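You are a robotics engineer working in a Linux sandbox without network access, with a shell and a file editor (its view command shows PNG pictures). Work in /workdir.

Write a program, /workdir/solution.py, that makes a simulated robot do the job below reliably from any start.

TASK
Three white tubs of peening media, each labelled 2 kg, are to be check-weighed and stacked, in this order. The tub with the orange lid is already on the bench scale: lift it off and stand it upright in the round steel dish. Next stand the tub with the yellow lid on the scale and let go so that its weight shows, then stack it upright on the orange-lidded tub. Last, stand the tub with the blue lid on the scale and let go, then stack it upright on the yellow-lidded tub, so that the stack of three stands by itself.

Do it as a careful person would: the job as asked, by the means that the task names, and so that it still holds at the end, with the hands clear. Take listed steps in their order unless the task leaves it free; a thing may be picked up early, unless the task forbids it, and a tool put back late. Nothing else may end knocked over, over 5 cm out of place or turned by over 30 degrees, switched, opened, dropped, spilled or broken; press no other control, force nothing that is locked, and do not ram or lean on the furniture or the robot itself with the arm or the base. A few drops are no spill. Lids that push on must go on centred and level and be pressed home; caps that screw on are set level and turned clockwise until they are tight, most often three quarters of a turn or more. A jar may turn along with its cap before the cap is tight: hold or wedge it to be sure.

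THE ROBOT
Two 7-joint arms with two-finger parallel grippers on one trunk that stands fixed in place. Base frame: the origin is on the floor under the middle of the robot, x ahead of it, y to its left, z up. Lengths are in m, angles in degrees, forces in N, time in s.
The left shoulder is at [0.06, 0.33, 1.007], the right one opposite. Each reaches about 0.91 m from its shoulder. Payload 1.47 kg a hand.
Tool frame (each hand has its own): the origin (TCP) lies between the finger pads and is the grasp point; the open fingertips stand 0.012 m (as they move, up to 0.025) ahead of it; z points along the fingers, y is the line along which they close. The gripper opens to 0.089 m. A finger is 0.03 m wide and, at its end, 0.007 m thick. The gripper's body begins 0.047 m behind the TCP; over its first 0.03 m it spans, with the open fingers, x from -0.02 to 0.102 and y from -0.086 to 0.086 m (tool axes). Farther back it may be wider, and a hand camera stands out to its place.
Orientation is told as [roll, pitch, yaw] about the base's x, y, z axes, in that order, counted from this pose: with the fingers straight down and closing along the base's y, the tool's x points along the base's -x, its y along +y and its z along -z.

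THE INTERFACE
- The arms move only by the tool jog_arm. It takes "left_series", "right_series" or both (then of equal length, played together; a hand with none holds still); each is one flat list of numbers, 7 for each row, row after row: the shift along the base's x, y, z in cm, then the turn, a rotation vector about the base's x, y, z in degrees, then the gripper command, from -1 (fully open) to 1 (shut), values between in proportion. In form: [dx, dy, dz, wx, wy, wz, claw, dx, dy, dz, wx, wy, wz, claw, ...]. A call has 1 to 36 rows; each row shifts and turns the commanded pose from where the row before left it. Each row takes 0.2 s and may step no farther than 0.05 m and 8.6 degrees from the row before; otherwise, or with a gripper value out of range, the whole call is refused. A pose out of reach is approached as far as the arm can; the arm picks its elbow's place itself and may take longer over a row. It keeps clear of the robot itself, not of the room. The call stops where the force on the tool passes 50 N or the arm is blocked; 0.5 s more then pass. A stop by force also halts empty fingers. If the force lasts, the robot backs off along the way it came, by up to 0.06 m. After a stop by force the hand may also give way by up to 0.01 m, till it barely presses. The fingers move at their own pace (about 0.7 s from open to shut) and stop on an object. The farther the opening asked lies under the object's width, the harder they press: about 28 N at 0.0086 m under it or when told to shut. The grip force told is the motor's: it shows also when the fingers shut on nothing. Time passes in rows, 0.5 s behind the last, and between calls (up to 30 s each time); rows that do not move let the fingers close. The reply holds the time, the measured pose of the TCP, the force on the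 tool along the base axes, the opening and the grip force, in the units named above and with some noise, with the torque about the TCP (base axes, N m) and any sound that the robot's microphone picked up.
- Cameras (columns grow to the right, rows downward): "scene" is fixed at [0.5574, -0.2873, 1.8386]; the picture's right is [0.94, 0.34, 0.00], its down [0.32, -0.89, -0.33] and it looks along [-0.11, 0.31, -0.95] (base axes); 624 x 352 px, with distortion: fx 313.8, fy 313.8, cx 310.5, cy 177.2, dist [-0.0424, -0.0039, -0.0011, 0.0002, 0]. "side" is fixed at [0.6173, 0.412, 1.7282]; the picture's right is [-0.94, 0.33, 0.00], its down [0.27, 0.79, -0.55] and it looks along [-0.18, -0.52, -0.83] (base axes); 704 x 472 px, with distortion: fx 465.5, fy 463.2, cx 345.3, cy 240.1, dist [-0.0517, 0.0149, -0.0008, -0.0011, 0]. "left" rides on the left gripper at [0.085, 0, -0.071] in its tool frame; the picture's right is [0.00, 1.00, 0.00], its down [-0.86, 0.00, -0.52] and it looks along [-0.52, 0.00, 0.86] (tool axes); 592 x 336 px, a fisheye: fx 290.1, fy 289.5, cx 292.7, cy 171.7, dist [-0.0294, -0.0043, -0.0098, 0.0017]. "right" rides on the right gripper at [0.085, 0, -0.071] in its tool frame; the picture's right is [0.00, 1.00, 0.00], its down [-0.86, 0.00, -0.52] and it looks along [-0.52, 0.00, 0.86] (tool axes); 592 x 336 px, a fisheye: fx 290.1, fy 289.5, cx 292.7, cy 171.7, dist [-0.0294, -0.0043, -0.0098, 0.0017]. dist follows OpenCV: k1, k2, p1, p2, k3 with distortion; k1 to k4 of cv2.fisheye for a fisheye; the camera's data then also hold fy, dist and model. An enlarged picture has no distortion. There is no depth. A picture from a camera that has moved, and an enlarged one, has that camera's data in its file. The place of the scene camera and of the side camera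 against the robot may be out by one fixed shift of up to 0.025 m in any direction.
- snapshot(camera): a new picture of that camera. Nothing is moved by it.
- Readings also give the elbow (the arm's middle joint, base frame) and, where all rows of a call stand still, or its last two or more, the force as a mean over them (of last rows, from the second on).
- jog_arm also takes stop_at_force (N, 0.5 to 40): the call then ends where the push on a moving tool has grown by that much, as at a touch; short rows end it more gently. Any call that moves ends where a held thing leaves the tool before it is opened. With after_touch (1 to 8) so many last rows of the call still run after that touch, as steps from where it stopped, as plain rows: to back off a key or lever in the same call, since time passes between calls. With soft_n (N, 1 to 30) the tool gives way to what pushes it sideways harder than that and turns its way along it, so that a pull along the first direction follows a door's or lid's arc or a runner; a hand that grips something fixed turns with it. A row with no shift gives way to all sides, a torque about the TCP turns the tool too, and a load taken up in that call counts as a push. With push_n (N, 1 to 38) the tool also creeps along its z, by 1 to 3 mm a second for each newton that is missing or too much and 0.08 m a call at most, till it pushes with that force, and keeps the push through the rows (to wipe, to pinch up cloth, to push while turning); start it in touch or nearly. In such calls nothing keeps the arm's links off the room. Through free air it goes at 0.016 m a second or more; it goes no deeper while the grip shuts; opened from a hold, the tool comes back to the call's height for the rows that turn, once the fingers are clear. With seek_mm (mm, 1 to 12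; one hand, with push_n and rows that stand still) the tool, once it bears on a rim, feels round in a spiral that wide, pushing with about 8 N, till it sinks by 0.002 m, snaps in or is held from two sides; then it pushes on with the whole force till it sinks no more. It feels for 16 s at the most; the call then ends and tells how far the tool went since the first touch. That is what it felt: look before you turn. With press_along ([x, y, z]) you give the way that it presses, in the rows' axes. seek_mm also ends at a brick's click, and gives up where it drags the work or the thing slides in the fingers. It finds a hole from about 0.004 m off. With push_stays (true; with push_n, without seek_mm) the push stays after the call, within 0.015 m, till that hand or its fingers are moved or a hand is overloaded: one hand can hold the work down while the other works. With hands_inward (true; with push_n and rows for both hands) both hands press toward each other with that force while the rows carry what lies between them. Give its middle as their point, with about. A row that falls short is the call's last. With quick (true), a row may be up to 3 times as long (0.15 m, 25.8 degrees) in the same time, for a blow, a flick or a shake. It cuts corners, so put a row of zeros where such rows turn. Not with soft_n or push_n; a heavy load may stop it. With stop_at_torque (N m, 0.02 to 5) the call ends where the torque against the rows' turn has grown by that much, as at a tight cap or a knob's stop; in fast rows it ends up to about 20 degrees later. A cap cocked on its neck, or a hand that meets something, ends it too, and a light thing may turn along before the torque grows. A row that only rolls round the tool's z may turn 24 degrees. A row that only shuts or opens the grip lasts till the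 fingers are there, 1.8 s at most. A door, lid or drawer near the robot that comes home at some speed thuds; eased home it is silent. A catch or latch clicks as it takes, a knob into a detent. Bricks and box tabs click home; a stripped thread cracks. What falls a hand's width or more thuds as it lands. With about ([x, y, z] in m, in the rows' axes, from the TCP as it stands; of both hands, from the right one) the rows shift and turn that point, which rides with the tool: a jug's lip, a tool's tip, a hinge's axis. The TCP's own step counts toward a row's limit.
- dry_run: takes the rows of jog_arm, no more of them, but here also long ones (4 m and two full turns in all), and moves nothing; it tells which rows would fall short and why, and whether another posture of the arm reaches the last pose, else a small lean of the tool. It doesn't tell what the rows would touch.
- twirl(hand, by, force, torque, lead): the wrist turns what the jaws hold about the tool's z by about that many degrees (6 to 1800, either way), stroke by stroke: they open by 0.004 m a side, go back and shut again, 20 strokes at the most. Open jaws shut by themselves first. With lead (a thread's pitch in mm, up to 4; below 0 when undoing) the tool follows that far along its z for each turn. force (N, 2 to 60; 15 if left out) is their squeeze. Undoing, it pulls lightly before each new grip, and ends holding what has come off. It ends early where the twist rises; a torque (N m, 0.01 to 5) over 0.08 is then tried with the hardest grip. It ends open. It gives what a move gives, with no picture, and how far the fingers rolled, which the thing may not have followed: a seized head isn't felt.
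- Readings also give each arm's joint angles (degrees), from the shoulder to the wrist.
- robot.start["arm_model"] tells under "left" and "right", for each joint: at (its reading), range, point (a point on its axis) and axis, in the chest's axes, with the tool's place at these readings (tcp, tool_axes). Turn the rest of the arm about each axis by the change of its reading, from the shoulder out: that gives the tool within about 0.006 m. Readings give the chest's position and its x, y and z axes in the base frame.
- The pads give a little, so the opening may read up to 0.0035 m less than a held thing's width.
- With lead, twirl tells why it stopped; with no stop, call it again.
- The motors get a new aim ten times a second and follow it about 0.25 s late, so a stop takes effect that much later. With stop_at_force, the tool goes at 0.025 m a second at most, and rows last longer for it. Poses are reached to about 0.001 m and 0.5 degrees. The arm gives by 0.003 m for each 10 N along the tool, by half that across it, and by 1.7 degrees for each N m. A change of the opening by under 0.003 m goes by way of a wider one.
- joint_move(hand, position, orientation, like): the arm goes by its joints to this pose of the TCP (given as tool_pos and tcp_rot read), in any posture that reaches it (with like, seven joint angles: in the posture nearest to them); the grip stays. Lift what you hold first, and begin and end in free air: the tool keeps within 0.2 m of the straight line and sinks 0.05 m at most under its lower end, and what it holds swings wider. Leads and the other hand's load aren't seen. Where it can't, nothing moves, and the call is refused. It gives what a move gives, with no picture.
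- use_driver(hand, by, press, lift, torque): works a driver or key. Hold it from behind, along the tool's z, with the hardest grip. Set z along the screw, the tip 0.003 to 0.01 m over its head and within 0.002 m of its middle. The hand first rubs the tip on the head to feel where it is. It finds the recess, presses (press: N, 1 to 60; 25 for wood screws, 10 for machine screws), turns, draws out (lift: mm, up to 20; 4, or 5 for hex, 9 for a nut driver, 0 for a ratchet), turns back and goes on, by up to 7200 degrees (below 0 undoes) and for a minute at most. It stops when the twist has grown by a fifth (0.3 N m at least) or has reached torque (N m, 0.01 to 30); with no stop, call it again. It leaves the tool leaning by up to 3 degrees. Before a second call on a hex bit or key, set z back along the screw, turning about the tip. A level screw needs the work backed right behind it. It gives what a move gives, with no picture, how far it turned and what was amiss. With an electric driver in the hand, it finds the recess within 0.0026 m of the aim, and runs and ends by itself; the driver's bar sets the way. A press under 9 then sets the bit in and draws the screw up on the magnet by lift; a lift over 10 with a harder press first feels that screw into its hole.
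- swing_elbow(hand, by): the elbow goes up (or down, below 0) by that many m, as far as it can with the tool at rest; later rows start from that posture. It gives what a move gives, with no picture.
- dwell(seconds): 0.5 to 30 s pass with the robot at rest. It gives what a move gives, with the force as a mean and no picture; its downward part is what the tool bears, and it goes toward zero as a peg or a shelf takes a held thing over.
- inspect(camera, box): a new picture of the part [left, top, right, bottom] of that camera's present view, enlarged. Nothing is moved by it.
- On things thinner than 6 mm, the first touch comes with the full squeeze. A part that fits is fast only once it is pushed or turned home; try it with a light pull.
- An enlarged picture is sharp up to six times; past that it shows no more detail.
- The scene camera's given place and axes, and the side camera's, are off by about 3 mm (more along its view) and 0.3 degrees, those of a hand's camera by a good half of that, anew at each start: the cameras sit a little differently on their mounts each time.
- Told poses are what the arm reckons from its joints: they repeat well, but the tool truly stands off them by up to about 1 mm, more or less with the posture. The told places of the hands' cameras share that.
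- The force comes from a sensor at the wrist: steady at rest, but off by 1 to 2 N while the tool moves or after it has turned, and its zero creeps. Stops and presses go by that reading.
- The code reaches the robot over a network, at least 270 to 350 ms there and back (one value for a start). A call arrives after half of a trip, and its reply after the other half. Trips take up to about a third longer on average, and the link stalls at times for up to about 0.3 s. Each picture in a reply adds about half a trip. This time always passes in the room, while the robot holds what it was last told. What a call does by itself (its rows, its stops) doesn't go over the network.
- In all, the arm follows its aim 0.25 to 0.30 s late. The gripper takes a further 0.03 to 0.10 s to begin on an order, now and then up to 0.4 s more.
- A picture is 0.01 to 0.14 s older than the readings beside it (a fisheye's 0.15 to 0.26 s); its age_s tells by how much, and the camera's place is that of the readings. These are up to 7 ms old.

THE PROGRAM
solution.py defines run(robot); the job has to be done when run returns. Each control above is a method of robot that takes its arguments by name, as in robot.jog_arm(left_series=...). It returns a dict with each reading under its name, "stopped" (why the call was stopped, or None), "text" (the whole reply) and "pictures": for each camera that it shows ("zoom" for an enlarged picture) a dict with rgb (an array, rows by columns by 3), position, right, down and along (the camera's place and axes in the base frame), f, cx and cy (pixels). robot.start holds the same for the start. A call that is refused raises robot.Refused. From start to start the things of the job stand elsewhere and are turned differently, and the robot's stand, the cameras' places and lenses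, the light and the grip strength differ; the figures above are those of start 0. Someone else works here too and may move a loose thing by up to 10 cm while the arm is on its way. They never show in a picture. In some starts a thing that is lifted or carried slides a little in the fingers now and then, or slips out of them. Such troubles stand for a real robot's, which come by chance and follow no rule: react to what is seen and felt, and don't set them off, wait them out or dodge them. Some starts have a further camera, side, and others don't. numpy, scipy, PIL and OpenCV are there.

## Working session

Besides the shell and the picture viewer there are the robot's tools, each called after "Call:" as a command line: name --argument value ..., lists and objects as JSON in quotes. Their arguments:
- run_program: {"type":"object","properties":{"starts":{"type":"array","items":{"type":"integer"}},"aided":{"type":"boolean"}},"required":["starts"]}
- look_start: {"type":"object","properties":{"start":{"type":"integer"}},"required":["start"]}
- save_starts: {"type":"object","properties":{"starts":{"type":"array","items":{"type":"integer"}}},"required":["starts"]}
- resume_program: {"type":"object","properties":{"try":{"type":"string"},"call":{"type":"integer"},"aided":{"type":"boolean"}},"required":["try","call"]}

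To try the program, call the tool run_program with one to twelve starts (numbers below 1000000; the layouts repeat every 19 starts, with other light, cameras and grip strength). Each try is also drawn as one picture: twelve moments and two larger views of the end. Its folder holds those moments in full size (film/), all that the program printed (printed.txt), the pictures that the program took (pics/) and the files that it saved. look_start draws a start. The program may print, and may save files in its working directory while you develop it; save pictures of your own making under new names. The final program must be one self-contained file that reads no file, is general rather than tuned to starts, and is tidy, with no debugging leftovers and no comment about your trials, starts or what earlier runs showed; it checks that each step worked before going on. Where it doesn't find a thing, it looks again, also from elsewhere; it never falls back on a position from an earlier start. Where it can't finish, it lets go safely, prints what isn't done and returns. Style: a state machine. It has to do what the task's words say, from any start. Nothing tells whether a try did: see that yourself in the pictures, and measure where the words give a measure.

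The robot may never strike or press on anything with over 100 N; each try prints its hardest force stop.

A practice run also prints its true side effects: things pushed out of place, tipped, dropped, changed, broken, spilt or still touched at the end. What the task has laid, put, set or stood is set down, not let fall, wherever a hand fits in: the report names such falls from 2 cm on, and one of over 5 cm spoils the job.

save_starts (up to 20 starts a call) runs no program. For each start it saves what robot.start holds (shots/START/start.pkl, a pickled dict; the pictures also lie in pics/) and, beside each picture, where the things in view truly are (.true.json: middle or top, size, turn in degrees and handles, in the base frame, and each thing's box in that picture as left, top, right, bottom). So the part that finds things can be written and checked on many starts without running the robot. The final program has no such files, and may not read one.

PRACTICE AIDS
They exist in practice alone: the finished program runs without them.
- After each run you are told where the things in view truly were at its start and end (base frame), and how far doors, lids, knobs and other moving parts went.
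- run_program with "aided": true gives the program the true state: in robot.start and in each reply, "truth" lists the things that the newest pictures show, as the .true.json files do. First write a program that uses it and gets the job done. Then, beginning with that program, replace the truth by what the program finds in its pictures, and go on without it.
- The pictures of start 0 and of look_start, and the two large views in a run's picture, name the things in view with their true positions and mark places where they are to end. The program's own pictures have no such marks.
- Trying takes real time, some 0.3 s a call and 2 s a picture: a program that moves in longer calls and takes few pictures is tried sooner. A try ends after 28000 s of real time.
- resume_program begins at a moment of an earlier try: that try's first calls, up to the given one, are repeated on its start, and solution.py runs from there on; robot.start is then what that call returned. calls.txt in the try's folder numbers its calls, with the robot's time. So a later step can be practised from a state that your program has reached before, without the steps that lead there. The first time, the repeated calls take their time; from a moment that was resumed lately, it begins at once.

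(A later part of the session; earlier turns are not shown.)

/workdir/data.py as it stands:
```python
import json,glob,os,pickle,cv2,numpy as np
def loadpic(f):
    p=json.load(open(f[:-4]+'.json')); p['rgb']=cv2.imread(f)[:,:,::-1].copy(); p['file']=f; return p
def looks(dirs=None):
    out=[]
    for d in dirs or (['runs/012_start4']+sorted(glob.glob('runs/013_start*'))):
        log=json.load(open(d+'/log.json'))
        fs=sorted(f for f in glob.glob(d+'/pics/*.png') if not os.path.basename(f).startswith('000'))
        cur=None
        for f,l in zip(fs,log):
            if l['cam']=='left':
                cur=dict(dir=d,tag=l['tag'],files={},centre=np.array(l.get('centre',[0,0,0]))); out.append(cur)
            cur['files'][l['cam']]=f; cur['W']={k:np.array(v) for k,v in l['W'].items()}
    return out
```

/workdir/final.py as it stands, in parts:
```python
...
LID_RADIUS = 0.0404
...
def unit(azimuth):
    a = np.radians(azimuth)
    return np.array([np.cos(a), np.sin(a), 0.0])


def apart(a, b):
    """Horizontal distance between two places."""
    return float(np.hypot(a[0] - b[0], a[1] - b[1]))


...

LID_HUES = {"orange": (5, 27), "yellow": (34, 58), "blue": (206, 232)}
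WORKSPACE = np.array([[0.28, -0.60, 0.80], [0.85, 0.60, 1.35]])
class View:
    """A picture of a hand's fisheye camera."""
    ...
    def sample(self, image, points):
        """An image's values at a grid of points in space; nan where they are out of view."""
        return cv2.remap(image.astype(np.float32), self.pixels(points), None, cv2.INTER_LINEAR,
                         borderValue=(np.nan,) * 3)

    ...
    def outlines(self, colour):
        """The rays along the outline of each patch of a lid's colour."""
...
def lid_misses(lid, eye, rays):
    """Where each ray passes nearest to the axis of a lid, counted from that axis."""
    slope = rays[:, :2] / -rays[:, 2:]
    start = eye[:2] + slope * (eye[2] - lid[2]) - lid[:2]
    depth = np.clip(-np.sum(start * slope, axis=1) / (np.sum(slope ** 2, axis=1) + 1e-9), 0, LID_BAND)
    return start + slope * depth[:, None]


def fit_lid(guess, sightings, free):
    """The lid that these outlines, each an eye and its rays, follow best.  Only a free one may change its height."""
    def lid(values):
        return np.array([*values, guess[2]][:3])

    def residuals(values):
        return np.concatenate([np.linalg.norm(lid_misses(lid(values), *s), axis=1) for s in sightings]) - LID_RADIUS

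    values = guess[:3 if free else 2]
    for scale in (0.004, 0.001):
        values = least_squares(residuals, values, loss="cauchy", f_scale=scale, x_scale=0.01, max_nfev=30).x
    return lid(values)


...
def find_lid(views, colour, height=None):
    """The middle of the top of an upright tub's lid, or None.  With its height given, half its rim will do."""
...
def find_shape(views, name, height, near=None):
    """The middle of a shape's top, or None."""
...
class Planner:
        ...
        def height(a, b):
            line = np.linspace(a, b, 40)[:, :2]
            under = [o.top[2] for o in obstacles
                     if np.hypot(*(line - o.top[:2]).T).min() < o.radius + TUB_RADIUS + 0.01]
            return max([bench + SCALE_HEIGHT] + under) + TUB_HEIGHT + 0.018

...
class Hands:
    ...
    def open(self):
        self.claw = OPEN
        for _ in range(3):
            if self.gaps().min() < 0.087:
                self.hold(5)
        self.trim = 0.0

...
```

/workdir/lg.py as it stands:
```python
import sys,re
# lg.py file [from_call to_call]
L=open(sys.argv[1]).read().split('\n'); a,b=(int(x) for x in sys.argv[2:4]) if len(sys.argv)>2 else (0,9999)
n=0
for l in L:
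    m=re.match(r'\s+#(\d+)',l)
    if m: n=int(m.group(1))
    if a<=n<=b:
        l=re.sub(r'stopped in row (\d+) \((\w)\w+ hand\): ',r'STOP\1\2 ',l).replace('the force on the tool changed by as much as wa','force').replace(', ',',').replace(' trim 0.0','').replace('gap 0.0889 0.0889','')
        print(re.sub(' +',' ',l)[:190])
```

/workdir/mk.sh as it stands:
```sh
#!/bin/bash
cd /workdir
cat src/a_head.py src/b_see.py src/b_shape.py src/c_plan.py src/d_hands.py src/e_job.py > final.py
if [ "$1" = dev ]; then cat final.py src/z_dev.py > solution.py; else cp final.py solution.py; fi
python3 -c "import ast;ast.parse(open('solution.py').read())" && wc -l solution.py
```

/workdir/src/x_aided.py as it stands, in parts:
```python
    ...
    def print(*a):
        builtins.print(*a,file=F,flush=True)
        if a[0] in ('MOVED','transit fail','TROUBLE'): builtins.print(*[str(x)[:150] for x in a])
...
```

```bash
cd /workdir && python3 sm.py 'runs/015_start*' | sed -E 's/( search){3,}/ search*/' | awk '/^runs/ || /LOST|MOVED|turn_back|search|#|gap [0-9\/]+>([0-6][0-9]?|7[0-4])\/|>[0-9]+\/([0-6][0-9]?|7[0-4]) /' | cut -c1-170
```

```text
runs/015_start10/log.txt
  y>s gap 0/0>0/0 load 0.0 lat 0 tilt 0
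  b>s gap 0/0>0/0 load 0.0 lat 0 tilt 0
  b>s gap 0/0>0/0 load 0.0 lat 0 tilt 0
  b>s gap 0/0>0/0 load 0.0 lat 0 tilt 0
  b>s gap 0/0>0/0 load 0.0 lat 0 tilt 0
  b>s gap 0/0>0/0 load 0.0 lat 0 tilt 0
  b>s gap 76/74>76/74 load 11.8 lat 3 tilt 1
  b>y gap 77/75>76/75 load 13.0 lat 4 tilt 1 search* let_go_safely
runs/015_start11/log.txt
  b>y gap 0/0>0/0 load 0.0 lat 0 tilt 0
  b>y gap 0/0>0/0 load 0.0 lat 0 tilt 0
runs/015_start13/log.txt
  y>s gap 76/76>76/73 load 14.1 lat 5 tilt 3 !! MOVED yellow [528, -84, 988] [528, -80, 988] tilt 0
  y>o gap 77/76>77/74 load 13.0 lat 4 tilt 1
runs/015_start14/log.txt
  b>y gap 77/78>77/78 load 13.6 lat 4 tilt 0 search* let_go_safely
runs/015_start15/log.txt
  b>s gap 0/0>0/0 load 0.0 lat 0 tilt 0 !! MOVED blue [590, -230, 970] [533, -310, 970] tilt 0 #107F
  b>y gap 78/75>78/75 load 12.5 lat 5 tilt 1 search* let_go_safely
runs/015_start16/log.txt
  y>s gap 76/75>76/74 load 12.6 lat 5 tilt 3
  y>o gap 77/75>72/74 load 13.2 lat 13 tilt 1
  b>y gap 77/74>77/70 load 13.4 lat 10 tilt 3 search* let_go_safely
runs/015_start17/log.txt
  y>s gap 78/76>78/75 load 15.2 lat 5 tilt 5 !! MOVED yellow [578, -90, 993] [578, -88, 988] tilt 0
  y>o gap 75/78>72/78 load 14.7 lat 6 tilt 2 turn_back #116F
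  y>o gap 77/78>0/50 load 10.9 lat 3 tilt 0 #135LOST
  b>y gap 76/78>0/0 load 10.3 lat 3 tilt 0 #211LOST
  b>y gap 76/76>3/0 load 12.0 lat 2 tilt 0 #228LOST
  b>y gap 76/76>70/76 load 14.0 lat 10 tilt 3 #256F search* let_go_safely
runs/015_start18/log.txt
  o>d gap 77/76>0/0 load 9.2 lat 2 tilt 0 #17LOST
  o>d gap 78/75>78/69 load 14.7 lat 10 tilt 2 #43F #44F #45F #46F #47F
  y>s gap 74/75>71/72 load 15.3 lat 27 tilt 3 turn_back #102F #103F #104F #105F !! MOVED yellow [485, -84, 989] [482, -80, 988] tilt 0 search let_go_safely
runs/015_start19/log.txt
runs/015_start20/log.txt
runs/015_start21/log.txt
  o>d gap 76/78>67/78 load 14.8 lat 26 tilt 3
runs/015_start9/log.txt
  y>s gap 75/79>73/78 load 13.8 lat 7 tilt 1
  y>o gap 74/78>71/78 load 12.2 lat 10 tilt 1
  b>s gap 78/78>78/0 load 21.1 lat 5 tilt 14 #113LOST turn_back #114stopped in row 6 (left hand): the arm was blocked; the comma #117F !! MOVED blue [631, -216, 992] [628
  b>s gap 77/78>0/6 load 11.3 lat 3 tilt 0 !! MOVED scale [630, -69, 868] [631, -63, 868] tilt 0 #136LOST
  b>y gap 76/77>76/77 load 14.6 lat 5 tilt 2 search* let_go_safely
```

```bash
cd /workdir && python3 lg.py runs/015_start18/log.txt 12 20; echo ...; python3 lg.py runs/015_start18/log.txt 31 50 | grep -v sees; echo ...; python3 lg.py runs/015_start18/log.txt 80 118
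```

```text
 #12 t=31.1 tcp[580,-73,976] F[[-0.3,-0.4,0.0],[-0.0,-0.2,0.1]] gap 0.0888 0.0888 
 #15 t=34.7 tcp[581,-74,977] F[[-0.5,0.7,2.1],[1.0,-1.9,1.0]] gap 0.0768 0.0756 true [583,-73,988] tilt 0 
lift orange dish done 0
 #16 t=37.2 tcp[580,-74,978] F[[-2.0,0.6,-9.2],[3.1,-0.7,-8.8]] gap 0.0768 0.0756 true [582,-73,988] tilt 0 
carry orange dish done 0
 #17 t=39.8 tcp[587,-19,1022] F[[0.8,1.3,-0.0],[-0.5,0.8,-0.1]] gap 0.0 0.0 true [567,-36,988] tilt 0 STOP9r the held thing left the tool; the commanded 
release orange dish done 0
 #18 t=41.6 tcp[587,-20,1022] F[[0.5,-0.1,0.1],[-0.2,0.1,-0.1]] gap 0.0883 0.0883 
 #19 t=45.1 tcp[587,-19,1077] F[[0.4,0.2,-0.1],[-0.1,0.1,-0.1]] gap 0.0883 0.0883 
 sees orange [588,-19,1032] err [21,17,44]
verify orange dish done 0
 sees orange [570,-40,986] err [3,-4,-2]
next_step orange dish done 0
check_goal orange dish done 0
...
 #32 t=68.9 tcp[570,-40,979] F[[1.9,1.3,-0.1],[-0.8,-0.2,2.0]] gap 0.0785 0.0749 true [572,-37,988] tilt 0 
lift orange dish done 0
 #33 t=71.4 tcp[570,-40,982] F[[2.5,1.3,-10.0],[-2.1,-1.2,-10.5]] gap 0.0785 0.0749 true [572,-37,991] tilt 0 
carry orange dish done 0
 #34 t=73.9 tcp[569,-40,1019] F[[2.2,1.2,-11.6],[-2.2,-1.1,-9.0]] gap 0.0785 0.0749 true [572,-37,1028] tilt 0 
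carry orange dish done 0
 #37 t=79.6 tcp[602,106,1019] F[[1.3,2.4,-12.8],[-0.8,-2.1,-7.8]] gap 0.0785 0.0744 true [604,109,1028] tilt 0 
lower orange dish done 0
 #42 t=83.9 tcp[598,108,1020] F[[1.8,2.1,-11.5],[-1.2,-1.8,-8.7]] gap 0.0785 0.0744 trim -0.5 true [601,111,1029] tilt 0 
 #43 t=86.8 tcp[599,108,985] F[[2.4,4.6,-14.7],[-3.2,-4.4,-6.0]] gap 0.0785 0.0696 trim -0.5 true [601,114,992] tilt 1 STOP10r the force on the tool changed by as much as 
 #44 t=88.2 tcp[600,109,983] F[[-0.2,0.3,-10.8],[-0.4,-0.3,-9.4]] gap 0.0785 0.0696 trim -0.5 true [602,115,990] tilt 1 STOP3l the force on the tool changed by as much as w 
 #45 t=89.7 tcp[601,110,982] F[[-1.2,0.0,-11.1],[0.8,0.3,-9.1]] gap 0.0785 0.0696 trim -0.5 true [604,116,989] tilt 1 STOP3r the force on the tool changed by as much as 
 #46 t=91.1 tcp[603,112,980] F[[-0.1,0.8,-11.0],[0.8,-0.9,-9.0]] gap 0.0785 0.0696 trim -0.5 true [605,117,987] tilt 1 STOP3l the force on the tool changed by as much as w 
 #47 t=92.5 tcp[603,113,979] F[[-2.0,0.3,-10.1],[1.6,-0.8,-9.6]] gap 0.0785 0.0696 trim -0.5 true [605,118,986] tilt 1 STOP3l the force on the tool changed by as much as w 
 #48 t=94.6 tcp[604,115,979] F[[1.1,5.4,-13.6],[-1.6,-5.5,-4.5]] gap 0.0785 0.0696 trim -0.5 true [606,120,986] tilt 2 
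 #49 t=96.8 tcp[604,114,978] F[[1.0,6.1,-11.2],[-2.1,-6.8,-2.6]] gap 0.0785 0.0696 trim -0.5 true [606,120,986] tilt 1 
 #50 t=98.8 tcp[604,114,978] F[[0.9,5.2,-10.0],[-2.3,-6.9,-1.5]] gap 0.0785 0.0696 trim -0.5 true [606,120,986] tilt 1 
...
 #81 t=161.2 tcp[582,-87,1031] F[[0.8,0.0,0.4],[0.2,0.2,-0.2]] gap 0.0888 0.0888 
 sees scale [584,-71,866] err [4,-1,-2]
approach yellow scale done 1
 #84 t=170.0 tcp[599,240,1028] F[[0.5,-0.3,-0.1],[-0.1,-0.1,-0.2]] gap 0.0888 0.0888 
 sees yellow [604,246,968] err [4,-4,-2]
grip yellow scale done 1 [ 70. -125.] [55. 35.] 12
 #87 t=176.4 tcp[598,250,1013] F[[0.2,-0.2,-0.3],[-0.1,-0.7,-0.3]] gap 0.0888 0.0888 
 #88 t=181.5 tcp[601,249,958] F[[0.7,-0.3,-0.4],[-0.1,0.2,0.0]] gap 0.0888 0.0888 
 #91 t=185.0 tcp[600,251,960] F[[-1.3,4.6,3.4],[-3.5,-3.2,2.2]] gap 0.0737 0.0749 true [604,248,970] tilt 0 
lift yellow scale done 1
 #92 t=187.5 tcp[600,250,961] F[[1.1,4.4,-8.9],[-1.8,-2.4,-4.6]] gap 0.0737 0.0749 true [604,248,970] tilt 0 
carry yellow scale done 1
 #93 t=191.5 tcp[466,248,995] F[[5.8,12.1,-15.3],[-5.7,-12.1,-4.9]] gap 0.0737 0.0749 true [471,248,1007] tilt 3 
carry yellow scale done 1
 #94 t=197.1 tcp[466,46,994] F[[1.6,12.5,-11.6],[-1.5,-11.9,-8.2]] gap 0.0732 0.0732 trim -1.0 true [471,48,1005] tilt 3 
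carry yellow scale done 1
 #95 t=200.8 tcp[467,-86,994] F[[-1.5,15.1,-6.2],[2.0,-14.6,-13.9]] gap 0.0715 0.0732 trim -1.0 true [472,-88,1001] tilt 1 
carry yellow scale done 1
 #98 t=206.9 tcp[580,-90,993] F[[-3.9,10.1,-6.3],[4.1,-9.5,-13.2]] gap 0.0715 0.0732 trim -0.3 true [586,-89,999] tilt 0 
turn_back yellow scale done 1
carry yellow scale done 1
 #99 t=211.4 tcp[467,-83,996] F[[-5.5,26.5,-5.6],[5.6,-26.1,-14.0]] gap 0.0715 0.0732 trim -0.3 true [473,-85,1002] tilt 0 
lower yellow scale done 1
 #102 t=213.9 tcp[469,-84,991] F[[-1.1,3.2,-9.4],[0.6,-2.5,-9.2]] gap 0.0713 0.0725 trim -0.3 true [474,-84,997] tilt 1 STOP2l the force on the tool changed by as much as w 
 #103 t=215.3 tcp[470,-83,988] F[[-1.3,2.7,-9.6],[0.8,-1.9,-10.6]] gap 0.0713 0.0725 trim -0.3 true [476,-84,994] tilt 1 STOP2l the force on the tool changed by as much as w 
 #104 t=216.6 tcp[472,-83,985] F[[0.1,2.6,-9.1],[-0.4,-3.0,-9.0]] gap 0.0708 0.0725 trim -0.3 true [477,-84,990] tilt 1 STOP2l the force on the tool changed by as much as w ['heard: click']
 #105 t=218.0 tcp[473,-82,984] F[[-1.2,4.5,-6.7],[-1.0,-2.4,-4.4]] gap 0.0708 0.0725 trim -0.3 true [479,-84,989] tilt 0 STOP2l the force on the tool changed by as much as w 
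 #106 t=220.1 tcp[477,-82,983] F[[-2.0,15.6,-4.3],[-1.0,-15.0,-0.9]] gap 0.0708 0.0725 trim -0.3 true [482,-84,989] tilt 0 
 #107 t=222.2 tcp[480,-82,983] F[[-2.0,26.4,-1.9],[-1.9,-28.2,1.2]] gap 0.0708 0.0725 trim -0.3 true [485,-84,989] tilt 0 
release yellow scale done 1
 !! MOVED yellow [485,-84,989] [482,-80,988] tilt 0
 #108 t=224.1 tcp[475,-83,984] F[[-1.0,7.2,3.0],[1.7,-8.1,-3.1]] gap 0.0893 0.0893 trim -0.3 
 #109 t=227.7 tcp[475,-81,1035] F[[-0.2,-0.1,0.2],[-0.1,-0.1,-0.2]] gap 0.0883 0.0888 
 sees yellow [484,-82,992] err [2,-2,4]
verify yellow scale done 1
 #110 t=230.5 tcp[475,-81,1035] F[[-0.3,-0.2,0.2],[-0.1,-0.1,-0.2]] gap 0.0883 0.0888 
 sees yellow [485,-83,987] err [3,-3,-1]
next_step yellow scale done 1
check_goal yellow scale done 1
 #113 t=236.0 tcp[578,-84,1028] F[[-0.2,-0.1,-0.1],[-0.2,-0.4,-0.2]] gap 0.0883 0.0888 
search yellow scale done 1
 #116 t=241.9 tcp[562,-70,1135] F[[-0.1,0.0,0.3],[0.0,0.2,-0.1]] gap 0.0883 0.0888 
```

```bash
cd /workdir && python3 lg.py runs/015_start9/log.txt 108 142 | grep -v -E "^(next|check|appro)"; echo; echo START10;  python3 lg.py runs/015_start10/log.txt 38 48;  echo START15; python3 lg.py runs/015_start15/log.txt 103 112
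```

```text
 #108 t=232.2 tcp[636,-232,960] F[[0.0,0.4,0.7],[0.3,0.0,-0.2]] gap 0.0888 0.0888 
 #111 t=235.6 tcp[636,-231,960] F[[1.9,1.1,0.5],[-3.7,-1.5,1.9]] gap 0.0775 0.0779 true [641,-230,970] tilt 0 
lift blue scale done 3
 #112 t=238.1 tcp[636,-231,960] F[[4.6,0.6,-5.6],[-3.2,-0.8,-10.0]] gap 0.0775 0.0779 true [641,-230,970] tilt 0 
carry blue scale done 3
 #113 t=240.9 tcp[634,-229,988] F[[0.3,0.1,-20.8],[-0.3,-0.4,0.4]] gap 0.0775 0.0 true [628,-216,993] tilt 14 STOP8r the held thing left the tool; the commanded 
turn_back blue scale done 3
carry blue scale done 3
 #114 t=243.5 tcp[635,-229,984] F[[-0.0,0.2,-21.1],[0.2,-0.2,0.7]] gap 0.0775 0.0 true [631,-216,992] tilt 14 STOP6l the arm was blocked; the commanded pose is no ['stops so far: 1']
lower blue scale done 3
 #117 t=246.1 tcp[635,-229,984] F[[-1.7,1.2,-11.4],[0.1,-0.6,0.9]] gap 0.0775 0.0 true [630,-216,991] tilt 13 STOP1r the force on the tool changed by as much as ['stops so far: 1']
 #118 t=248.2 tcp[635,-230,983] F[[-2.3,1.1,-20.9],[2.3,-3.9,25.4]] gap 0.0775 0.0 true [631,-216,992] tilt 14 ['stops so far: 1']
release blue scale done 3
 !! MOVED blue [631,-216,992] [628,-223,996] tilt 18
 #119 t=250.0 tcp[635,-230,987] F[[-0.1,-0.1,-0.6],[-0.4,0.6,22.0]] gap 0.0888 0.0901 ['stops so far: 1']
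 !! MOVED blue [628,-223,996] [618,-202,970] tilt 0
 #120 t=253.5 tcp[631,-231,1033] F[[0.2,-0.2,-0.8],[-0.4,-0.2,0.2]] gap 0.0888 0.0888 ['stops so far: 1']
 sees blue [640,-227,993] err [22,-25,23]
verify blue scale done 3
 #121 t=256.4 tcp[631,-231,1033] F[[0.2,-0.4,-0.6],[-0.3,-0.1,0.4]] gap 0.0888 0.0888 ['stops so far: 1']
 sees blue [618,-199,971] err [0,3,1]
 #124 t=261.4 tcp[622,-88,1036] F[[0.2,-0.2,-0.6],[-0.3,0.0,0.2]] gap 0.0888 0.0888 ['stops so far: 1']
 sees scale [630,-66,871] err [0,3,3]
 #127 t=266.8 tcp[610,-204,1016] F[[0.2,-0.2,-0.8],[-0.0,-0.2,0.3]] gap 0.0888 0.0888 ['stops so far: 1']
 sees blue [618,-200,971] err [0,2,1]
grip blue scale done 3 [130. -70.] [40. 50.] 5
 #130 t=270.9 tcp[611,-205,1016] F[[0.4,-0.3,-0.6],[-0.1,-0.2,0.3]] gap 0.0888 0.0888 ['stops so far: 1']
 #131 t=276.0 tcp[614,-203,962] F[[0.1,0.0,-0.9],[-0.2,-0.3,0.0]] gap 0.0888 0.0888 ['stops so far: 1']
 #134 t=279.6 tcp[614,-203,962] F[[1.0,1.1,0.2],[-1.0,-1.9,2.0]] gap 0.0769 0.0775 true [619,-201,970] tilt 0 ['stops so far: 1']
lift blue scale done 3
 #135 t=282.1 tcp[614,-203,963] F[[2.2,1.9,-5.6],[-1.8,-1.9,-11.3]] gap 0.0769 0.0775 true [618,-201,971] tilt 0 ['stops so far: 1']
carry blue scale done 3
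 !! MOVED scale [630,-69,868] [631,-63,868] tilt 0
 #136 t=284.3 tcp[616,-203,1005] F[[-0.5,-1.6,-7.0],[0.1,0.2,0.4]] gap 0.0 0.0056 true [588,-196,970] tilt 0 STOP7l the held thing left the tool; the commanded p ['stops so far: 1']
release blue scale done 3
 #137 t=286.2 tcp[616,-203,1006] F[[-0.2,-0.1,-0.1],[0.1,0.4,0.2]] gap 0.0888 0.0888 ['stops so far: 1']
 #138 t=289.6 tcp[612,-205,1061] F[[-0.1,-0.2,0.0],[0.0,0.5,0.1]] gap 0.0888 0.0888 ['stops so far: 1']
 sees blue [621,-200,1015] err [33,-4,45]
verify blue scale done 3
 #139 t=292.6 tcp[612,-205,1061] F[[-0.2,-0.0,-0.0],[0.2,0.5,0.0]] gap 0.0888 0.0888 ['stops so far: 1']
 sees blue [588,-194,971] err [0,2,1]
 #142 t=297.6 tcp[620,-86,1037] F[[-0.0,-0.1,-0.1],[0.1,0.4,0.1]] gap 0.0888 0.0888 ['stops so far: 1']
 sees scale [632,-62,871] err [1,1,3]

START10
 #38 t=77.3 tcp[597,111,976] F[[-0.1,0.1,-0.5],[0.1,0.2,0.0]] 
 #39 t=80.7 tcp[596,111,1028] F[[0.0,0.1,-0.1],[0.1,0.0,0.0]] 
 sees orange [601,109,983] err [1,-1,-1]
verify orange dish done 0
 sees orange [599,110,986] err [-1,0,2]
next_step orange dish done 1
check_goal yellow scale done 1
 #42 t=88.6 tcp[573,-83,1036] F[[-0.1,0.0,-0.2],[-0.3,-0.2,0.1]] 
 sees scale [581,-67,870] err [1,3,2]
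approach yellow scale done 1
 #45 t=97.0 tcp[591,247,1037] F[[-0.1,0.2,-0.0],[-0.2,-0.2,0.2]] 
 sees yellow [600,250,974] err [0,0,4]
grip yellow scale done 1 [ 90. -100.] [55. 35.] 12
 #48 t=102.8 tcp[596,251,1020] F[[-0.1,0.2,-0.0],[-0.3,-0.0,0.2]] 
START15
 #103 t=233.9 tcp[582,-228,1032] F[[-0.3,-0.7,-0.2],[1.2,0.5,0.1]] gap 0.0887 0.0887 
 sees blue [592,-230,970] err [2,0,0]
grip blue scale done 3 [135. -65.] [45. 45.] 6
 !! MOVED blue [590,-230,970] [533,-310,970] tilt 0
 #106 t=237.9 tcp[584,-235,1017] F[[-0.4,-0.4,-0.1],[1.3,0.5,-0.2]] gap 0.0887 0.0887 
 #107 t=241.3 tcp[585,-234,987] F[[-0.0,-0.3,-0.6],[0.2,0.5,1.5]] gap 0.0887 0.0887 STOP12r the force on the tool changed by as much as 
release blue scale done 3
 #108 t=244.7 tcp[584,-236,1042] F[[-0.0,-0.2,-0.2],[0.7,0.4,0.5]] gap 0.0887 0.0887 
 sees blue [591,-229,997] err [58,81,27]
verify blue scale done 3
 #109 t=247.6 tcp[584,-235,1042] F[[-0.0,-0.3,-0.2],[0.7,0.4,0.5]] gap 0.0887 0.0887 
 sees blue [534,-311,968] err [1,-1,-2]
next_step blue scale done 3
check_goal blue scale done 3
 #112 t=253.1 tcp[575,-90,1031] F[[-0.1,-0.3,-0.2],[1.0,0.5,0.2]] gap 0.0887 0.0887 
 sees scale [580,-70,867] err [0,0,-1]
approach blue scale done 3
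```

```bash
cd /workdir && cat > p9.py <<'E'
exec(open('final.py').read())
from data import *
import sys
np.set_printoptions(precision=1,suppress=True,linewidth=150)
for d in sorted(glob.glob('runs/01[45]_start*'))[int(sys.argv[1])::2]:
    R={k:[] for k in 'jlra'}
    for l in looks([d]):
        t=l['tag'].split()
        if t[0] not in('approach','grip'): continue
        V=[View(loadpic(l['files'][c])) for c in ('left','right')]; w=l['W'][t[1]]
        p=[find_lid(v,t[1]) for v in (V,V[:1],V[1:])]
        if any(x is None for x in p): print('none',l['files']['left'],t,[x is None for x in p]); continue
        for k,x in zip('jlra',p+[(p[1]+p[2])/2]): R[k].append((x-w)*1e3)
    print(d[5:].ljust(12),*[f"{k} {np.mean(v,0)}" for k,v in R.items() if k in'lr'],*[f"max{k} {np.abs(R[k]).max(0)}" for k in 'ja'])
E
(python3 p9.py 0 > /tmp/a.txt & python3 p9.py 1 > /tmp/b.txt; wait); cat /tmp/a.txt /tmp/b.txt; python3 lg.py runs/015_start10/log.txt 48 54; grep -rhoE "now lies on the row[^\\\"]*" runs/*/printed.txt | head -2
```

```text
014_start1   l [1.7 0.5 0. ] r [-0.8  1.6 -0.9] maxj [1.6 1.5 1.7] maxa [1.3 1.5 1.4]
014_start3   l [0.6 0.7 2.1] r [-1.1 -0.  -1.3] maxj [1.  0.8 1.6] maxa [1.1 1.  1.5]
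none runs/015_start11/pics/171_left.png ['grip', 'blue'] [True, True, True]
none runs/015_start11/pics/185_left.png ['grip', 'blue'] [True, True, True]
none runs/015_start11/pics/195_left.png ['approach', 'blue'] [False, False, True]
none runs/015_start11/pics/200_left.png ['grip', 'blue'] [True, True, True]
015_start11  l [ 0.2  0.7 -0.8] r [-3.1 -2.8  1.9] maxj [0.6 1.1 2.3] maxa [2.2 1.6 1.3]
015_start14  l [-0.5 -1.2 -1.2] r [-0.7  0.3 -1.7] maxj [1.  0.9 1.7] maxa [1.  0.8 2.6]
none runs/015_start16/pics/017_left.png ['grip', 'orange'] [False, True, False]
none runs/015_start16/pics/093_left.png ['approach', 'yellow'] [False, False, True]
none runs/015_start16/pics/098_left.png ['grip', 'yellow'] [False, False, True]
none runs/015_start16/pics/136_left.png ['grip', 'blue'] [False, True, False]
015_start16  l [-0.9 -0.7 -0.4] r [-0.6 -2.7 -0.1] maxj [1.2 2.3 3.7] maxa [1.2 2.2 1.5]
none runs/015_start18/pics/108_left.png ['approach', 'yellow'] [False, True, False]
015_start18  l [ 1.7 -1.   2.7] r [ 2.3 -4.9  0.2] maxj [3.8 4.4 2.9] maxa [3.1 3.7 3.4]
015_start20  l [-0.  -0.3 -0.9] r [-0.9 -1.   2. ] maxj [1.1 0.7 0.7] maxa [1.  1.  1.2]
none runs/015_start9/pics/137_left.png ['grip', 'blue'] [False, True, False]
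015_start9   l [ 0.7  0.8 -3.3] r [1.8 0.8 3.8] maxj [2.9 2.3 3.7] maxa [1.6 1.2 1. ]
014_start2   l [ 0.5 -1.5 -1.8] r [ 1.9 -1.6  1.6] maxj [2.1 1.7 1.9] maxa [2.  2.1 1.8]
015_start10  l [-0.5 -3.  -2.4] r [ 1.   3.  -3.1] maxj [1.1 3.1 3.6] maxa [0.7 0.7 3.5]
015_start13  l [0.8 0.  3.3] r [-1.4  2.5 -4.7] maxj [1.7 0.9 4.1] maxa [0.6 1.7 1.6]
015_start15  l [ 1.6 -0.5 -1.5] r [-0.  -1.1 -0.7] maxj [1.5 1.5 1.4] maxa [1.6 2.4 2.1]
015_start17  l [1.1 2.  3.1] r [-1.6  0.9 -4.2] maxj [1.6 2.8 3.3] maxa [0.8 2.2 1.3]
015_start19  l [ 0.1 -0.1 -2.9] r [-1.8  1.2 -3.5] maxj [1.4 1.  3.2] maxa [1.4 1.1 4. ]
015_start21  l [-0.8  0.5  2.1] r [ 0.2  1.3 -0.4] maxj [1.  1.6 2.7] maxa [0.9 1.4 1.5]
 #48 t=102.8 tcp[596,251,1020] F[[-0.1,0.2,-0.0],[-0.3,-0.0,0.2]] 
 #49 t=107.8 tcp[597,251,965] F[[0.2,0.1,-0.0],[0.2,0.1,-0.0]] 
release yellow scale done 1
 #52 t=112.3 tcp[595,250,1020] F[[0.1,-0.1,-0.3],[0.2,0.1,-0.1]] 
verify yellow scale done 1
 #53 t=115.1 tcp[595,250,1020] F[[0.1,-0.1,-0.3],[0.1,0.1,-0.1]] 
 sees yellow [600,250,972] err [0,0,2]
next_step yellow scale done 1
check_goal yellow scale done 1
now lies on the row's line, as far along as the tool got
now lies on the row's line, as far along as the tool got
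```

```bash
cd /workdir && cat > p10.py <<'E'
exec(open('final.py').read())
from data import *
import sys
tiles=[]
for a in sys.argv[1:]:
    f,k=a.split(':'); p=loadpic(f); v=View(p); im=p['rgb'][:,:,::-1].copy()
    cv2.drawContours(im,cv2.findContours(v.masks[k],cv2.RETR_LIST,cv2.CHAIN_APPROX_NONE)[0],-1,(0,255,0),1)
    tiles.append(im); print(f,v.hsv[130:250:20,290].round(2).tolist())
while len(tiles)%3: tiles.append(tiles[0]*0)
cv2.imwrite('/tmp/m1.png',np.vstack([np.hstack(tiles[i:i+3]) for i in range(0,len(tiles),3)]))
E
python3 p10.py runs/015_start11/pics/{171_left,172_right}.png:blue runs/015_start16/pics/017_left.png:orange runs/015_start16/pics/099_right.png:yellow runs/015_start18/pics/108_left.png:yellow runs/015_start9/pics/137_left.png:blue
```

```text
runs/015_start11/pics/171_left.png [[216.5, 0.6600000262260437, 0.6399999856948853], [217.00999450683594, 0.6200000047683716, 0.6299999952316284], [218.14999389648438, 0.5899999737739563, 0.6200000047683716], [219.2100067138672, 0.5400000214576721, 0.6200000047683716], [219.66000366210938, 0.49000000953674316, 0.6299999952316284], [220.44000244140625, 0.44999998807907104, 0.6600000262260437]]
runs/015_start11/pics/172_right.png [[218.5, 0.5600000023841858, 0.6899999976158142], [219.44000244140625, 0.5400000214576721, 0.6800000071525574], [220.02999877929688, 0.5099999904632568, 0.6899999976158142], [220.85000610351562, 0.44999998807907104, 0.7300000190734863], [220.86000061035156, 0.41999998688697815, 0.75], [220.5500030517578, 0.41999998688697815, 0.7799999713897705]]
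runs/015_start16/pics/017_left.png [[18.18000030517578, 0.6100000143051147, 0.8500000238418579], [18.079999923706055, 0.5699999928474426, 0.8500000238418579], [17.510000228881836, 0.550000011920929, 0.8500000238418579], [17.309999465942383, 0.5400000214576721, 0.8399999737739563], [17.100000381469727, 0.5299999713897705, 0.8500000238418579], [17.690000534057617, 0.550000011920929, 0.8399999737739563]]
runs/015_start16/pics/099_right.png [[51.83000183105469, 0.5899999737739563, 0.949999988079071], [53.15999984741211, 0.5299999713897705, 0.949999988079071], [54.779998779296875, 0.47999998927116394, 0.949999988079071], [54.720001220703125, 0.46000000834465027, 0.949999988079071], [53.349998474121094, 0.4699999988079071, 0.949999988079071], [50.939998626708984, 0.49000000953674316, 0.949999988079071]]
runs/015_start18/pics/108_left.png [[40.13999938964844, 0.10000000149011612, 0.30000001192092896], [45.75, 0.9200000166893005, 0.8299999833106995], [43.720001220703125, 0.7400000095367432, 0.9300000071525574], [47.43000030517578, 0.6499999761581421, 0.9300000071525574], [51.040000915527344, 0.6100000143051147, 0.9300000071525574], [52.90999984741211, 0.5899999737739563, 0.9300000071525574]]
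runs/015_start9/pics/137_left.png [[217.14999389648438, 0.6000000238418579, 0.6000000238418579], [218.77999877929688, 0.5600000023841858, 0.6200000047683716], [217.97999572753906, 0.5400000214576721, 0.6100000143051147], [218.9199981689453, 0.5, 0.6200000047683716], [219.7100067138672, 0.46000000834465027, 0.6100000143051147], [220.97999572753906, 0.4399999976158142, 0.6200000047683716]]
```

View /tmp/m1.png

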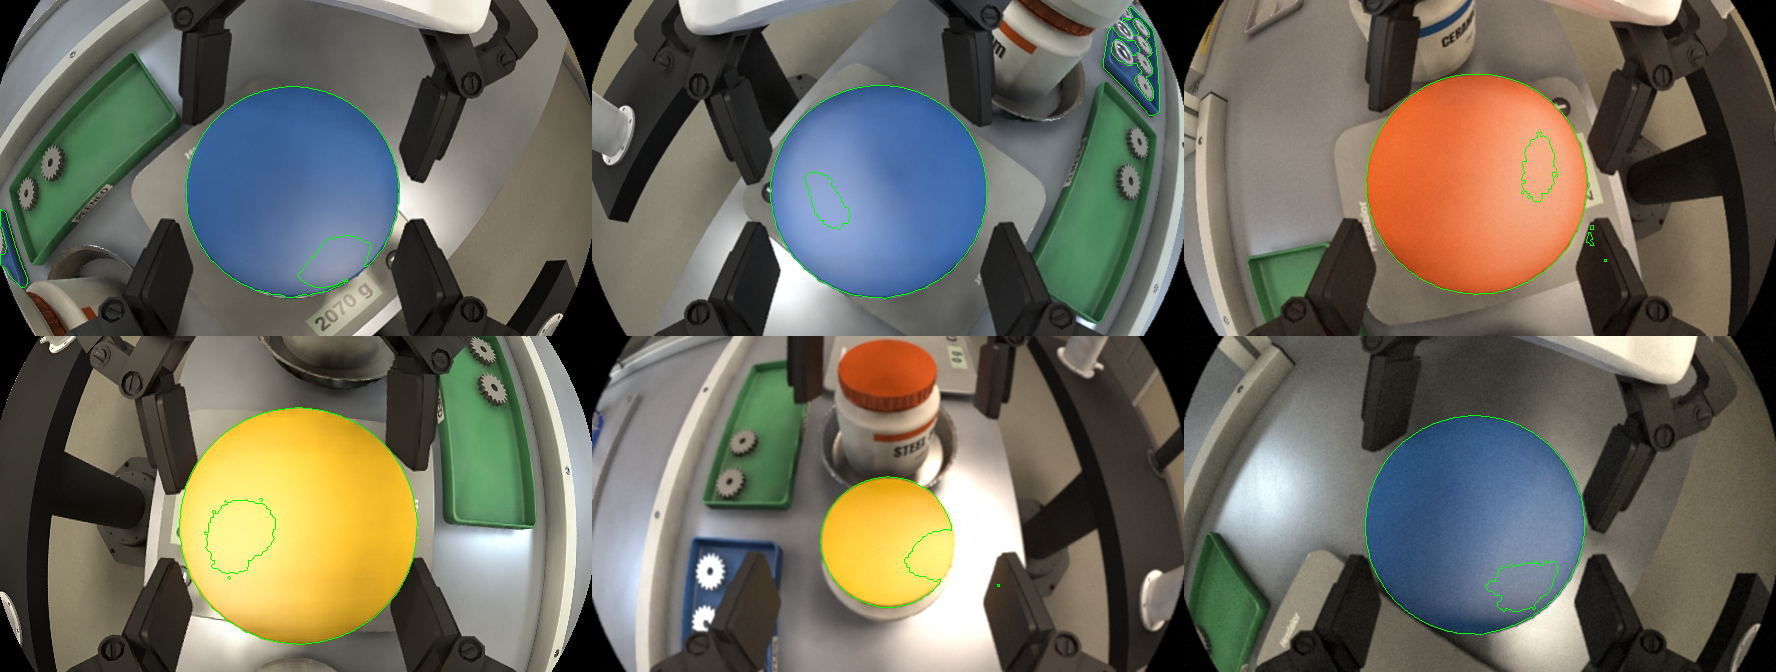

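```bash
cd /workdir && python3 - <<'E'
s=open('src/b_see.py').read()
s=s.replace('"yellow": (34, 58)','"yellow": (34, 64)')
i=s.index('def fit_lid(')
s=s[:i]+'''def fit_lid(guess, eye, rays, free):
    """The lid that an outline follows best.  Only a free one may change its height."""
    def lid(values):
        return np.array([*values, guess[2]][:3])

    def residuals(values):
        return np.linalg.norm(lid_misses(lid(values), eye, rays), axis=1) - LID_RADIUS

    values = guess[:3 if free else 2]
    for scale in (0.004, 0.001):
        values = least_squares(residuals, values, loss="cauchy", f_scale=scale, x_scale=0.01, max_nfev=30).x
    return lid(values)


def lid_support(lid, view, rays, colour):
    """The share of a lid's rim that an outline follows; 0 if the patch is not such a lid."""
    misses = lid_misses(lid, view.position, rays)
    off = np.linalg.norm(misses, axis=1) - LID_RADIUS
    slack = 0.001 + 0.004 * np.linalg.norm(lid - view.position)
    on_rim = misses[np.abs(off) < slack]
    share = len(np.unique(np.degrees(np.arctan2(on_rim[:, 1], on_rim[:, 0])) // 15)) / 24
    top = lid + np.array([[r * LID_RADIUS * unit(a) for a in range(0, 360, 15)] for r in (0.2, 0.45, 0.65, 0.85)])
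    coloured = view.sample(view.masks[colour], top) > 0.5
    _, saturation, value = np.moveaxis(view.sample(view.hsv, top), -1, 0)
    bare = np.mean(~coloured & (value > 0.4) & (saturation < 0.22))
    glare = 0.05 + 0.7 * max(share - 0.7, 0)
    return share if coloured.mean() > 0.4 and bare < glare and np.mean(off > 3 * slack) < 0.2 else 0.0


def find_lid(views, colour, height=None):
    """The middle of the top of an upright tub's lid, or None.  With its height given, half its rim will do."""
    free = height is None
    sightings = []
    for view in views:
        for rays in view.outlines(colour):
            aim = rays.mean(axis=0) / np.linalg.norm(rays.mean(axis=0))
            size = np.percentile(np.arccos(np.clip(rays @ aim, -1, 1)), 75)
            distance = LID_RADIUS / np.tan(size) if free else (height - view.position[2]) / aim[2]
            lid = fit_lid(view.position + distance * aim, view.position, rays, free)
            if np.all((lid > WORKSPACE[0]) & (lid < WORKSPACE[1])):
                support = lid_support(lid, view, rays, colour)
                if support > (0.7 if free else 0.45):
                    sightings.append((support, lid))
    if not sightings:
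        return None
    best = max(sightings, key=lambda sighting: sighting[0])[1]
    return np.mean([lid for _, lid in sightings if np.linalg.norm(lid - best) < 0.02], axis=0)
'''
open('src/b_see.py','w').write(s)
E
./mk.sh dev
cat > p11.py <<'E'
exec(open('final.py').read())
from data import *
import sys,collections
np.set_printoptions(precision=1,suppress=True,linewidth=150)
C=collections.Counter()
for d in sorted(glob.glob('runs/01[45]_start*'))[int(sys.argv[1])::2]:
    sup=None
    for l in looks([d]):
        t=l['tag'].split(); W=l['W']
        V=[View(loadpic(l['files'][c])) for c in ('left','right')]
        if t[0]=='check_goal': sup=t[1]
        if t[0] in('approach','grip','verify','lower'):
            for v in (V[:1],V[1:]):
                p=find_lid(v,t[1]); C['near',p is not None]+=1
                if p is None or np.abs(p-W[t[1]]).max()>.008: print('near',l['files']['left'][5:],t,None if p is None else (p-W[t[1]])*1e3)
        for k in LID_HUES:
            p=find_lid(V,k,W[k][2])
            if p is not None and apart(p,W[k])>.009: print('fixed',l['files']['left'][5:],t,k,(p-W[k])*1e3)
        if t[0]=='carry':
            p=find_lid(V,sup,W[sup][2]) if sup in LID_HUES else find_shape(V,sup,W[sup][2],W[sup])
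            far=apart(l['centre'],W[sup])>.06
            C[sup,'lookout' if far else 'over','none' if p is None else 'ok' if apart(p,W[sup])<.008 else 'BAD']+=1
            if p is not None and apart(p,W[sup])>.008: print('goal',l['files']['left'][5:],sup,far,(p-W[sup])*1e3)
for k in sorted(C,key=str): print(k,C[k])
E
(python3 p11.py 0 > /tmp/a.txt & python3 p11.py 1 > /tmp/b.txt; wait); cat /tmp/a.txt /tmp/b.txt | cut -c1-150
```

```text
965 solution.py
near 014_start1/pics/206_left.png ['verify', 'blue'] None
near 014_start3/pics/188_left.png ['lower', 'blue'] None
near 014_start3/pics/199_left.png ['verify', 'blue'] None
near 015_start11/pics/213_left.png ['lower', 'blue'] None
near 015_start11/pics/222_left.png ['verify', 'blue'] None
near 015_start14/pics/218_left.png ['verify', 'blue'] None
near 015_start16/pics/201_left.png ['verify', 'blue'] None
fixed 015_start18/pics/004_left.png ['search', 'None'] blue [ 6.4 -6.8  0. ]
fixed 015_start18/pics/163_left.png ['search', 'yellow'] blue [ 5.5 -9.4  0. ]
near 015_start20/pics/204_left.png ['verify', 'blue'] None
fixed 015_start9/pics/027_left.png ['carry', 'orange'] blue [ 83.5 458.8   0. ]
near 015_start9/pics/143_left.png ['lower', 'blue'] [  6.5  -7.2 -21.3]
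near 015_start9/pics/143_left.png ['lower', 'blue'] [  7.6  -7.8 -10.6]
near 015_start9/pics/246_left.png ['verify', 'blue'] None
('dish', 'lookout', 'none') 8
('dish', 'over', 'none') 9
('near', False) 9
('near', True) 327
('orange', 'lookout', 'ok') 7
('orange', 'over', 'none') 7
('scale', 'lookout', 'none') 9
('scale', 'lookout', 'ok') 6
('scale', 'over', 'none') 14
('yellow', 'lookout', 'none') 4
('yellow', 'lookout', 'ok') 3
('yellow', 'over', 'none') 7
near 014_start2/pics/216_left.png ['lower', 'blue'] None
near 014_start2/pics/226_left.png ['verify', 'blue'] None
fixed 015_start10/pics/035_left.png ['carry', 'orange'] blue [ 90.5 455.7   0. ]
near 015_start10/pics/292_left.png ['lower', 'blue'] None
near 015_start10/pics/303_left.png ['verify', 'blue'] None
fixed 015_start13/pics/025_left.png ['grip', 'orange'] yellow [ 0.9 -9.2  0. ]
fixed 015_start13/pics/101_left.png ['check_goal', 'orange'] blue [ 2.6 -9.3  0. ]
fixed 015_start13/pics/120_left.png ['carry', 'yellow'] blue [  2.  -10.1   0. ]
fixed 015_start13/pics/122_left.png ['lower', 'yellow'] blue [  2.1 -10.    0. ]
fixed 015_start13/pics/136_left.png ['verify', 'yellow'] blue [ 2.  -9.2  0. ]
near 015_start13/pics/197_left.png ['lower', 'blue'] None
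near 015_start13/pics/209_left.png ['verify', 'blue'] None
near 015_start15/pics/208_left.png ['verify', 'blue'] None
near 015_start17/pics/086_left.png ['lower', 'yellow'] [ -2.4   4.2 -10.5]
near 015_start17/pics/295_left.png ['lower', 'blue'] None
near 015_start17/pics/302_left.png ['verify', 'blue'] None
near 015_start19/pics/208_left.png ['verify', 'blue'] None
near 015_start21/pics/190_left.png ['lower', 'blue'] None
near 015_start21/pics/201_left.png ['verify', 'blue'] None
('dish', 'lookout', 'none') 7
('dish', 'over', 'none') 7
('near', False) 12
('near', True) 348
('orange', 'lookout', 'ok') 8
('orange', 'over', 'none') 8
('scale', 'lookout', 'none') 7
('scale', 'lookout', 'ok') 7
('scale', 'over', 'none') 14
('yellow', 'lookout', 'none') 3
('yellow', 'lookout', 'ok') 4
('yellow', 'over', 'none') 7
```

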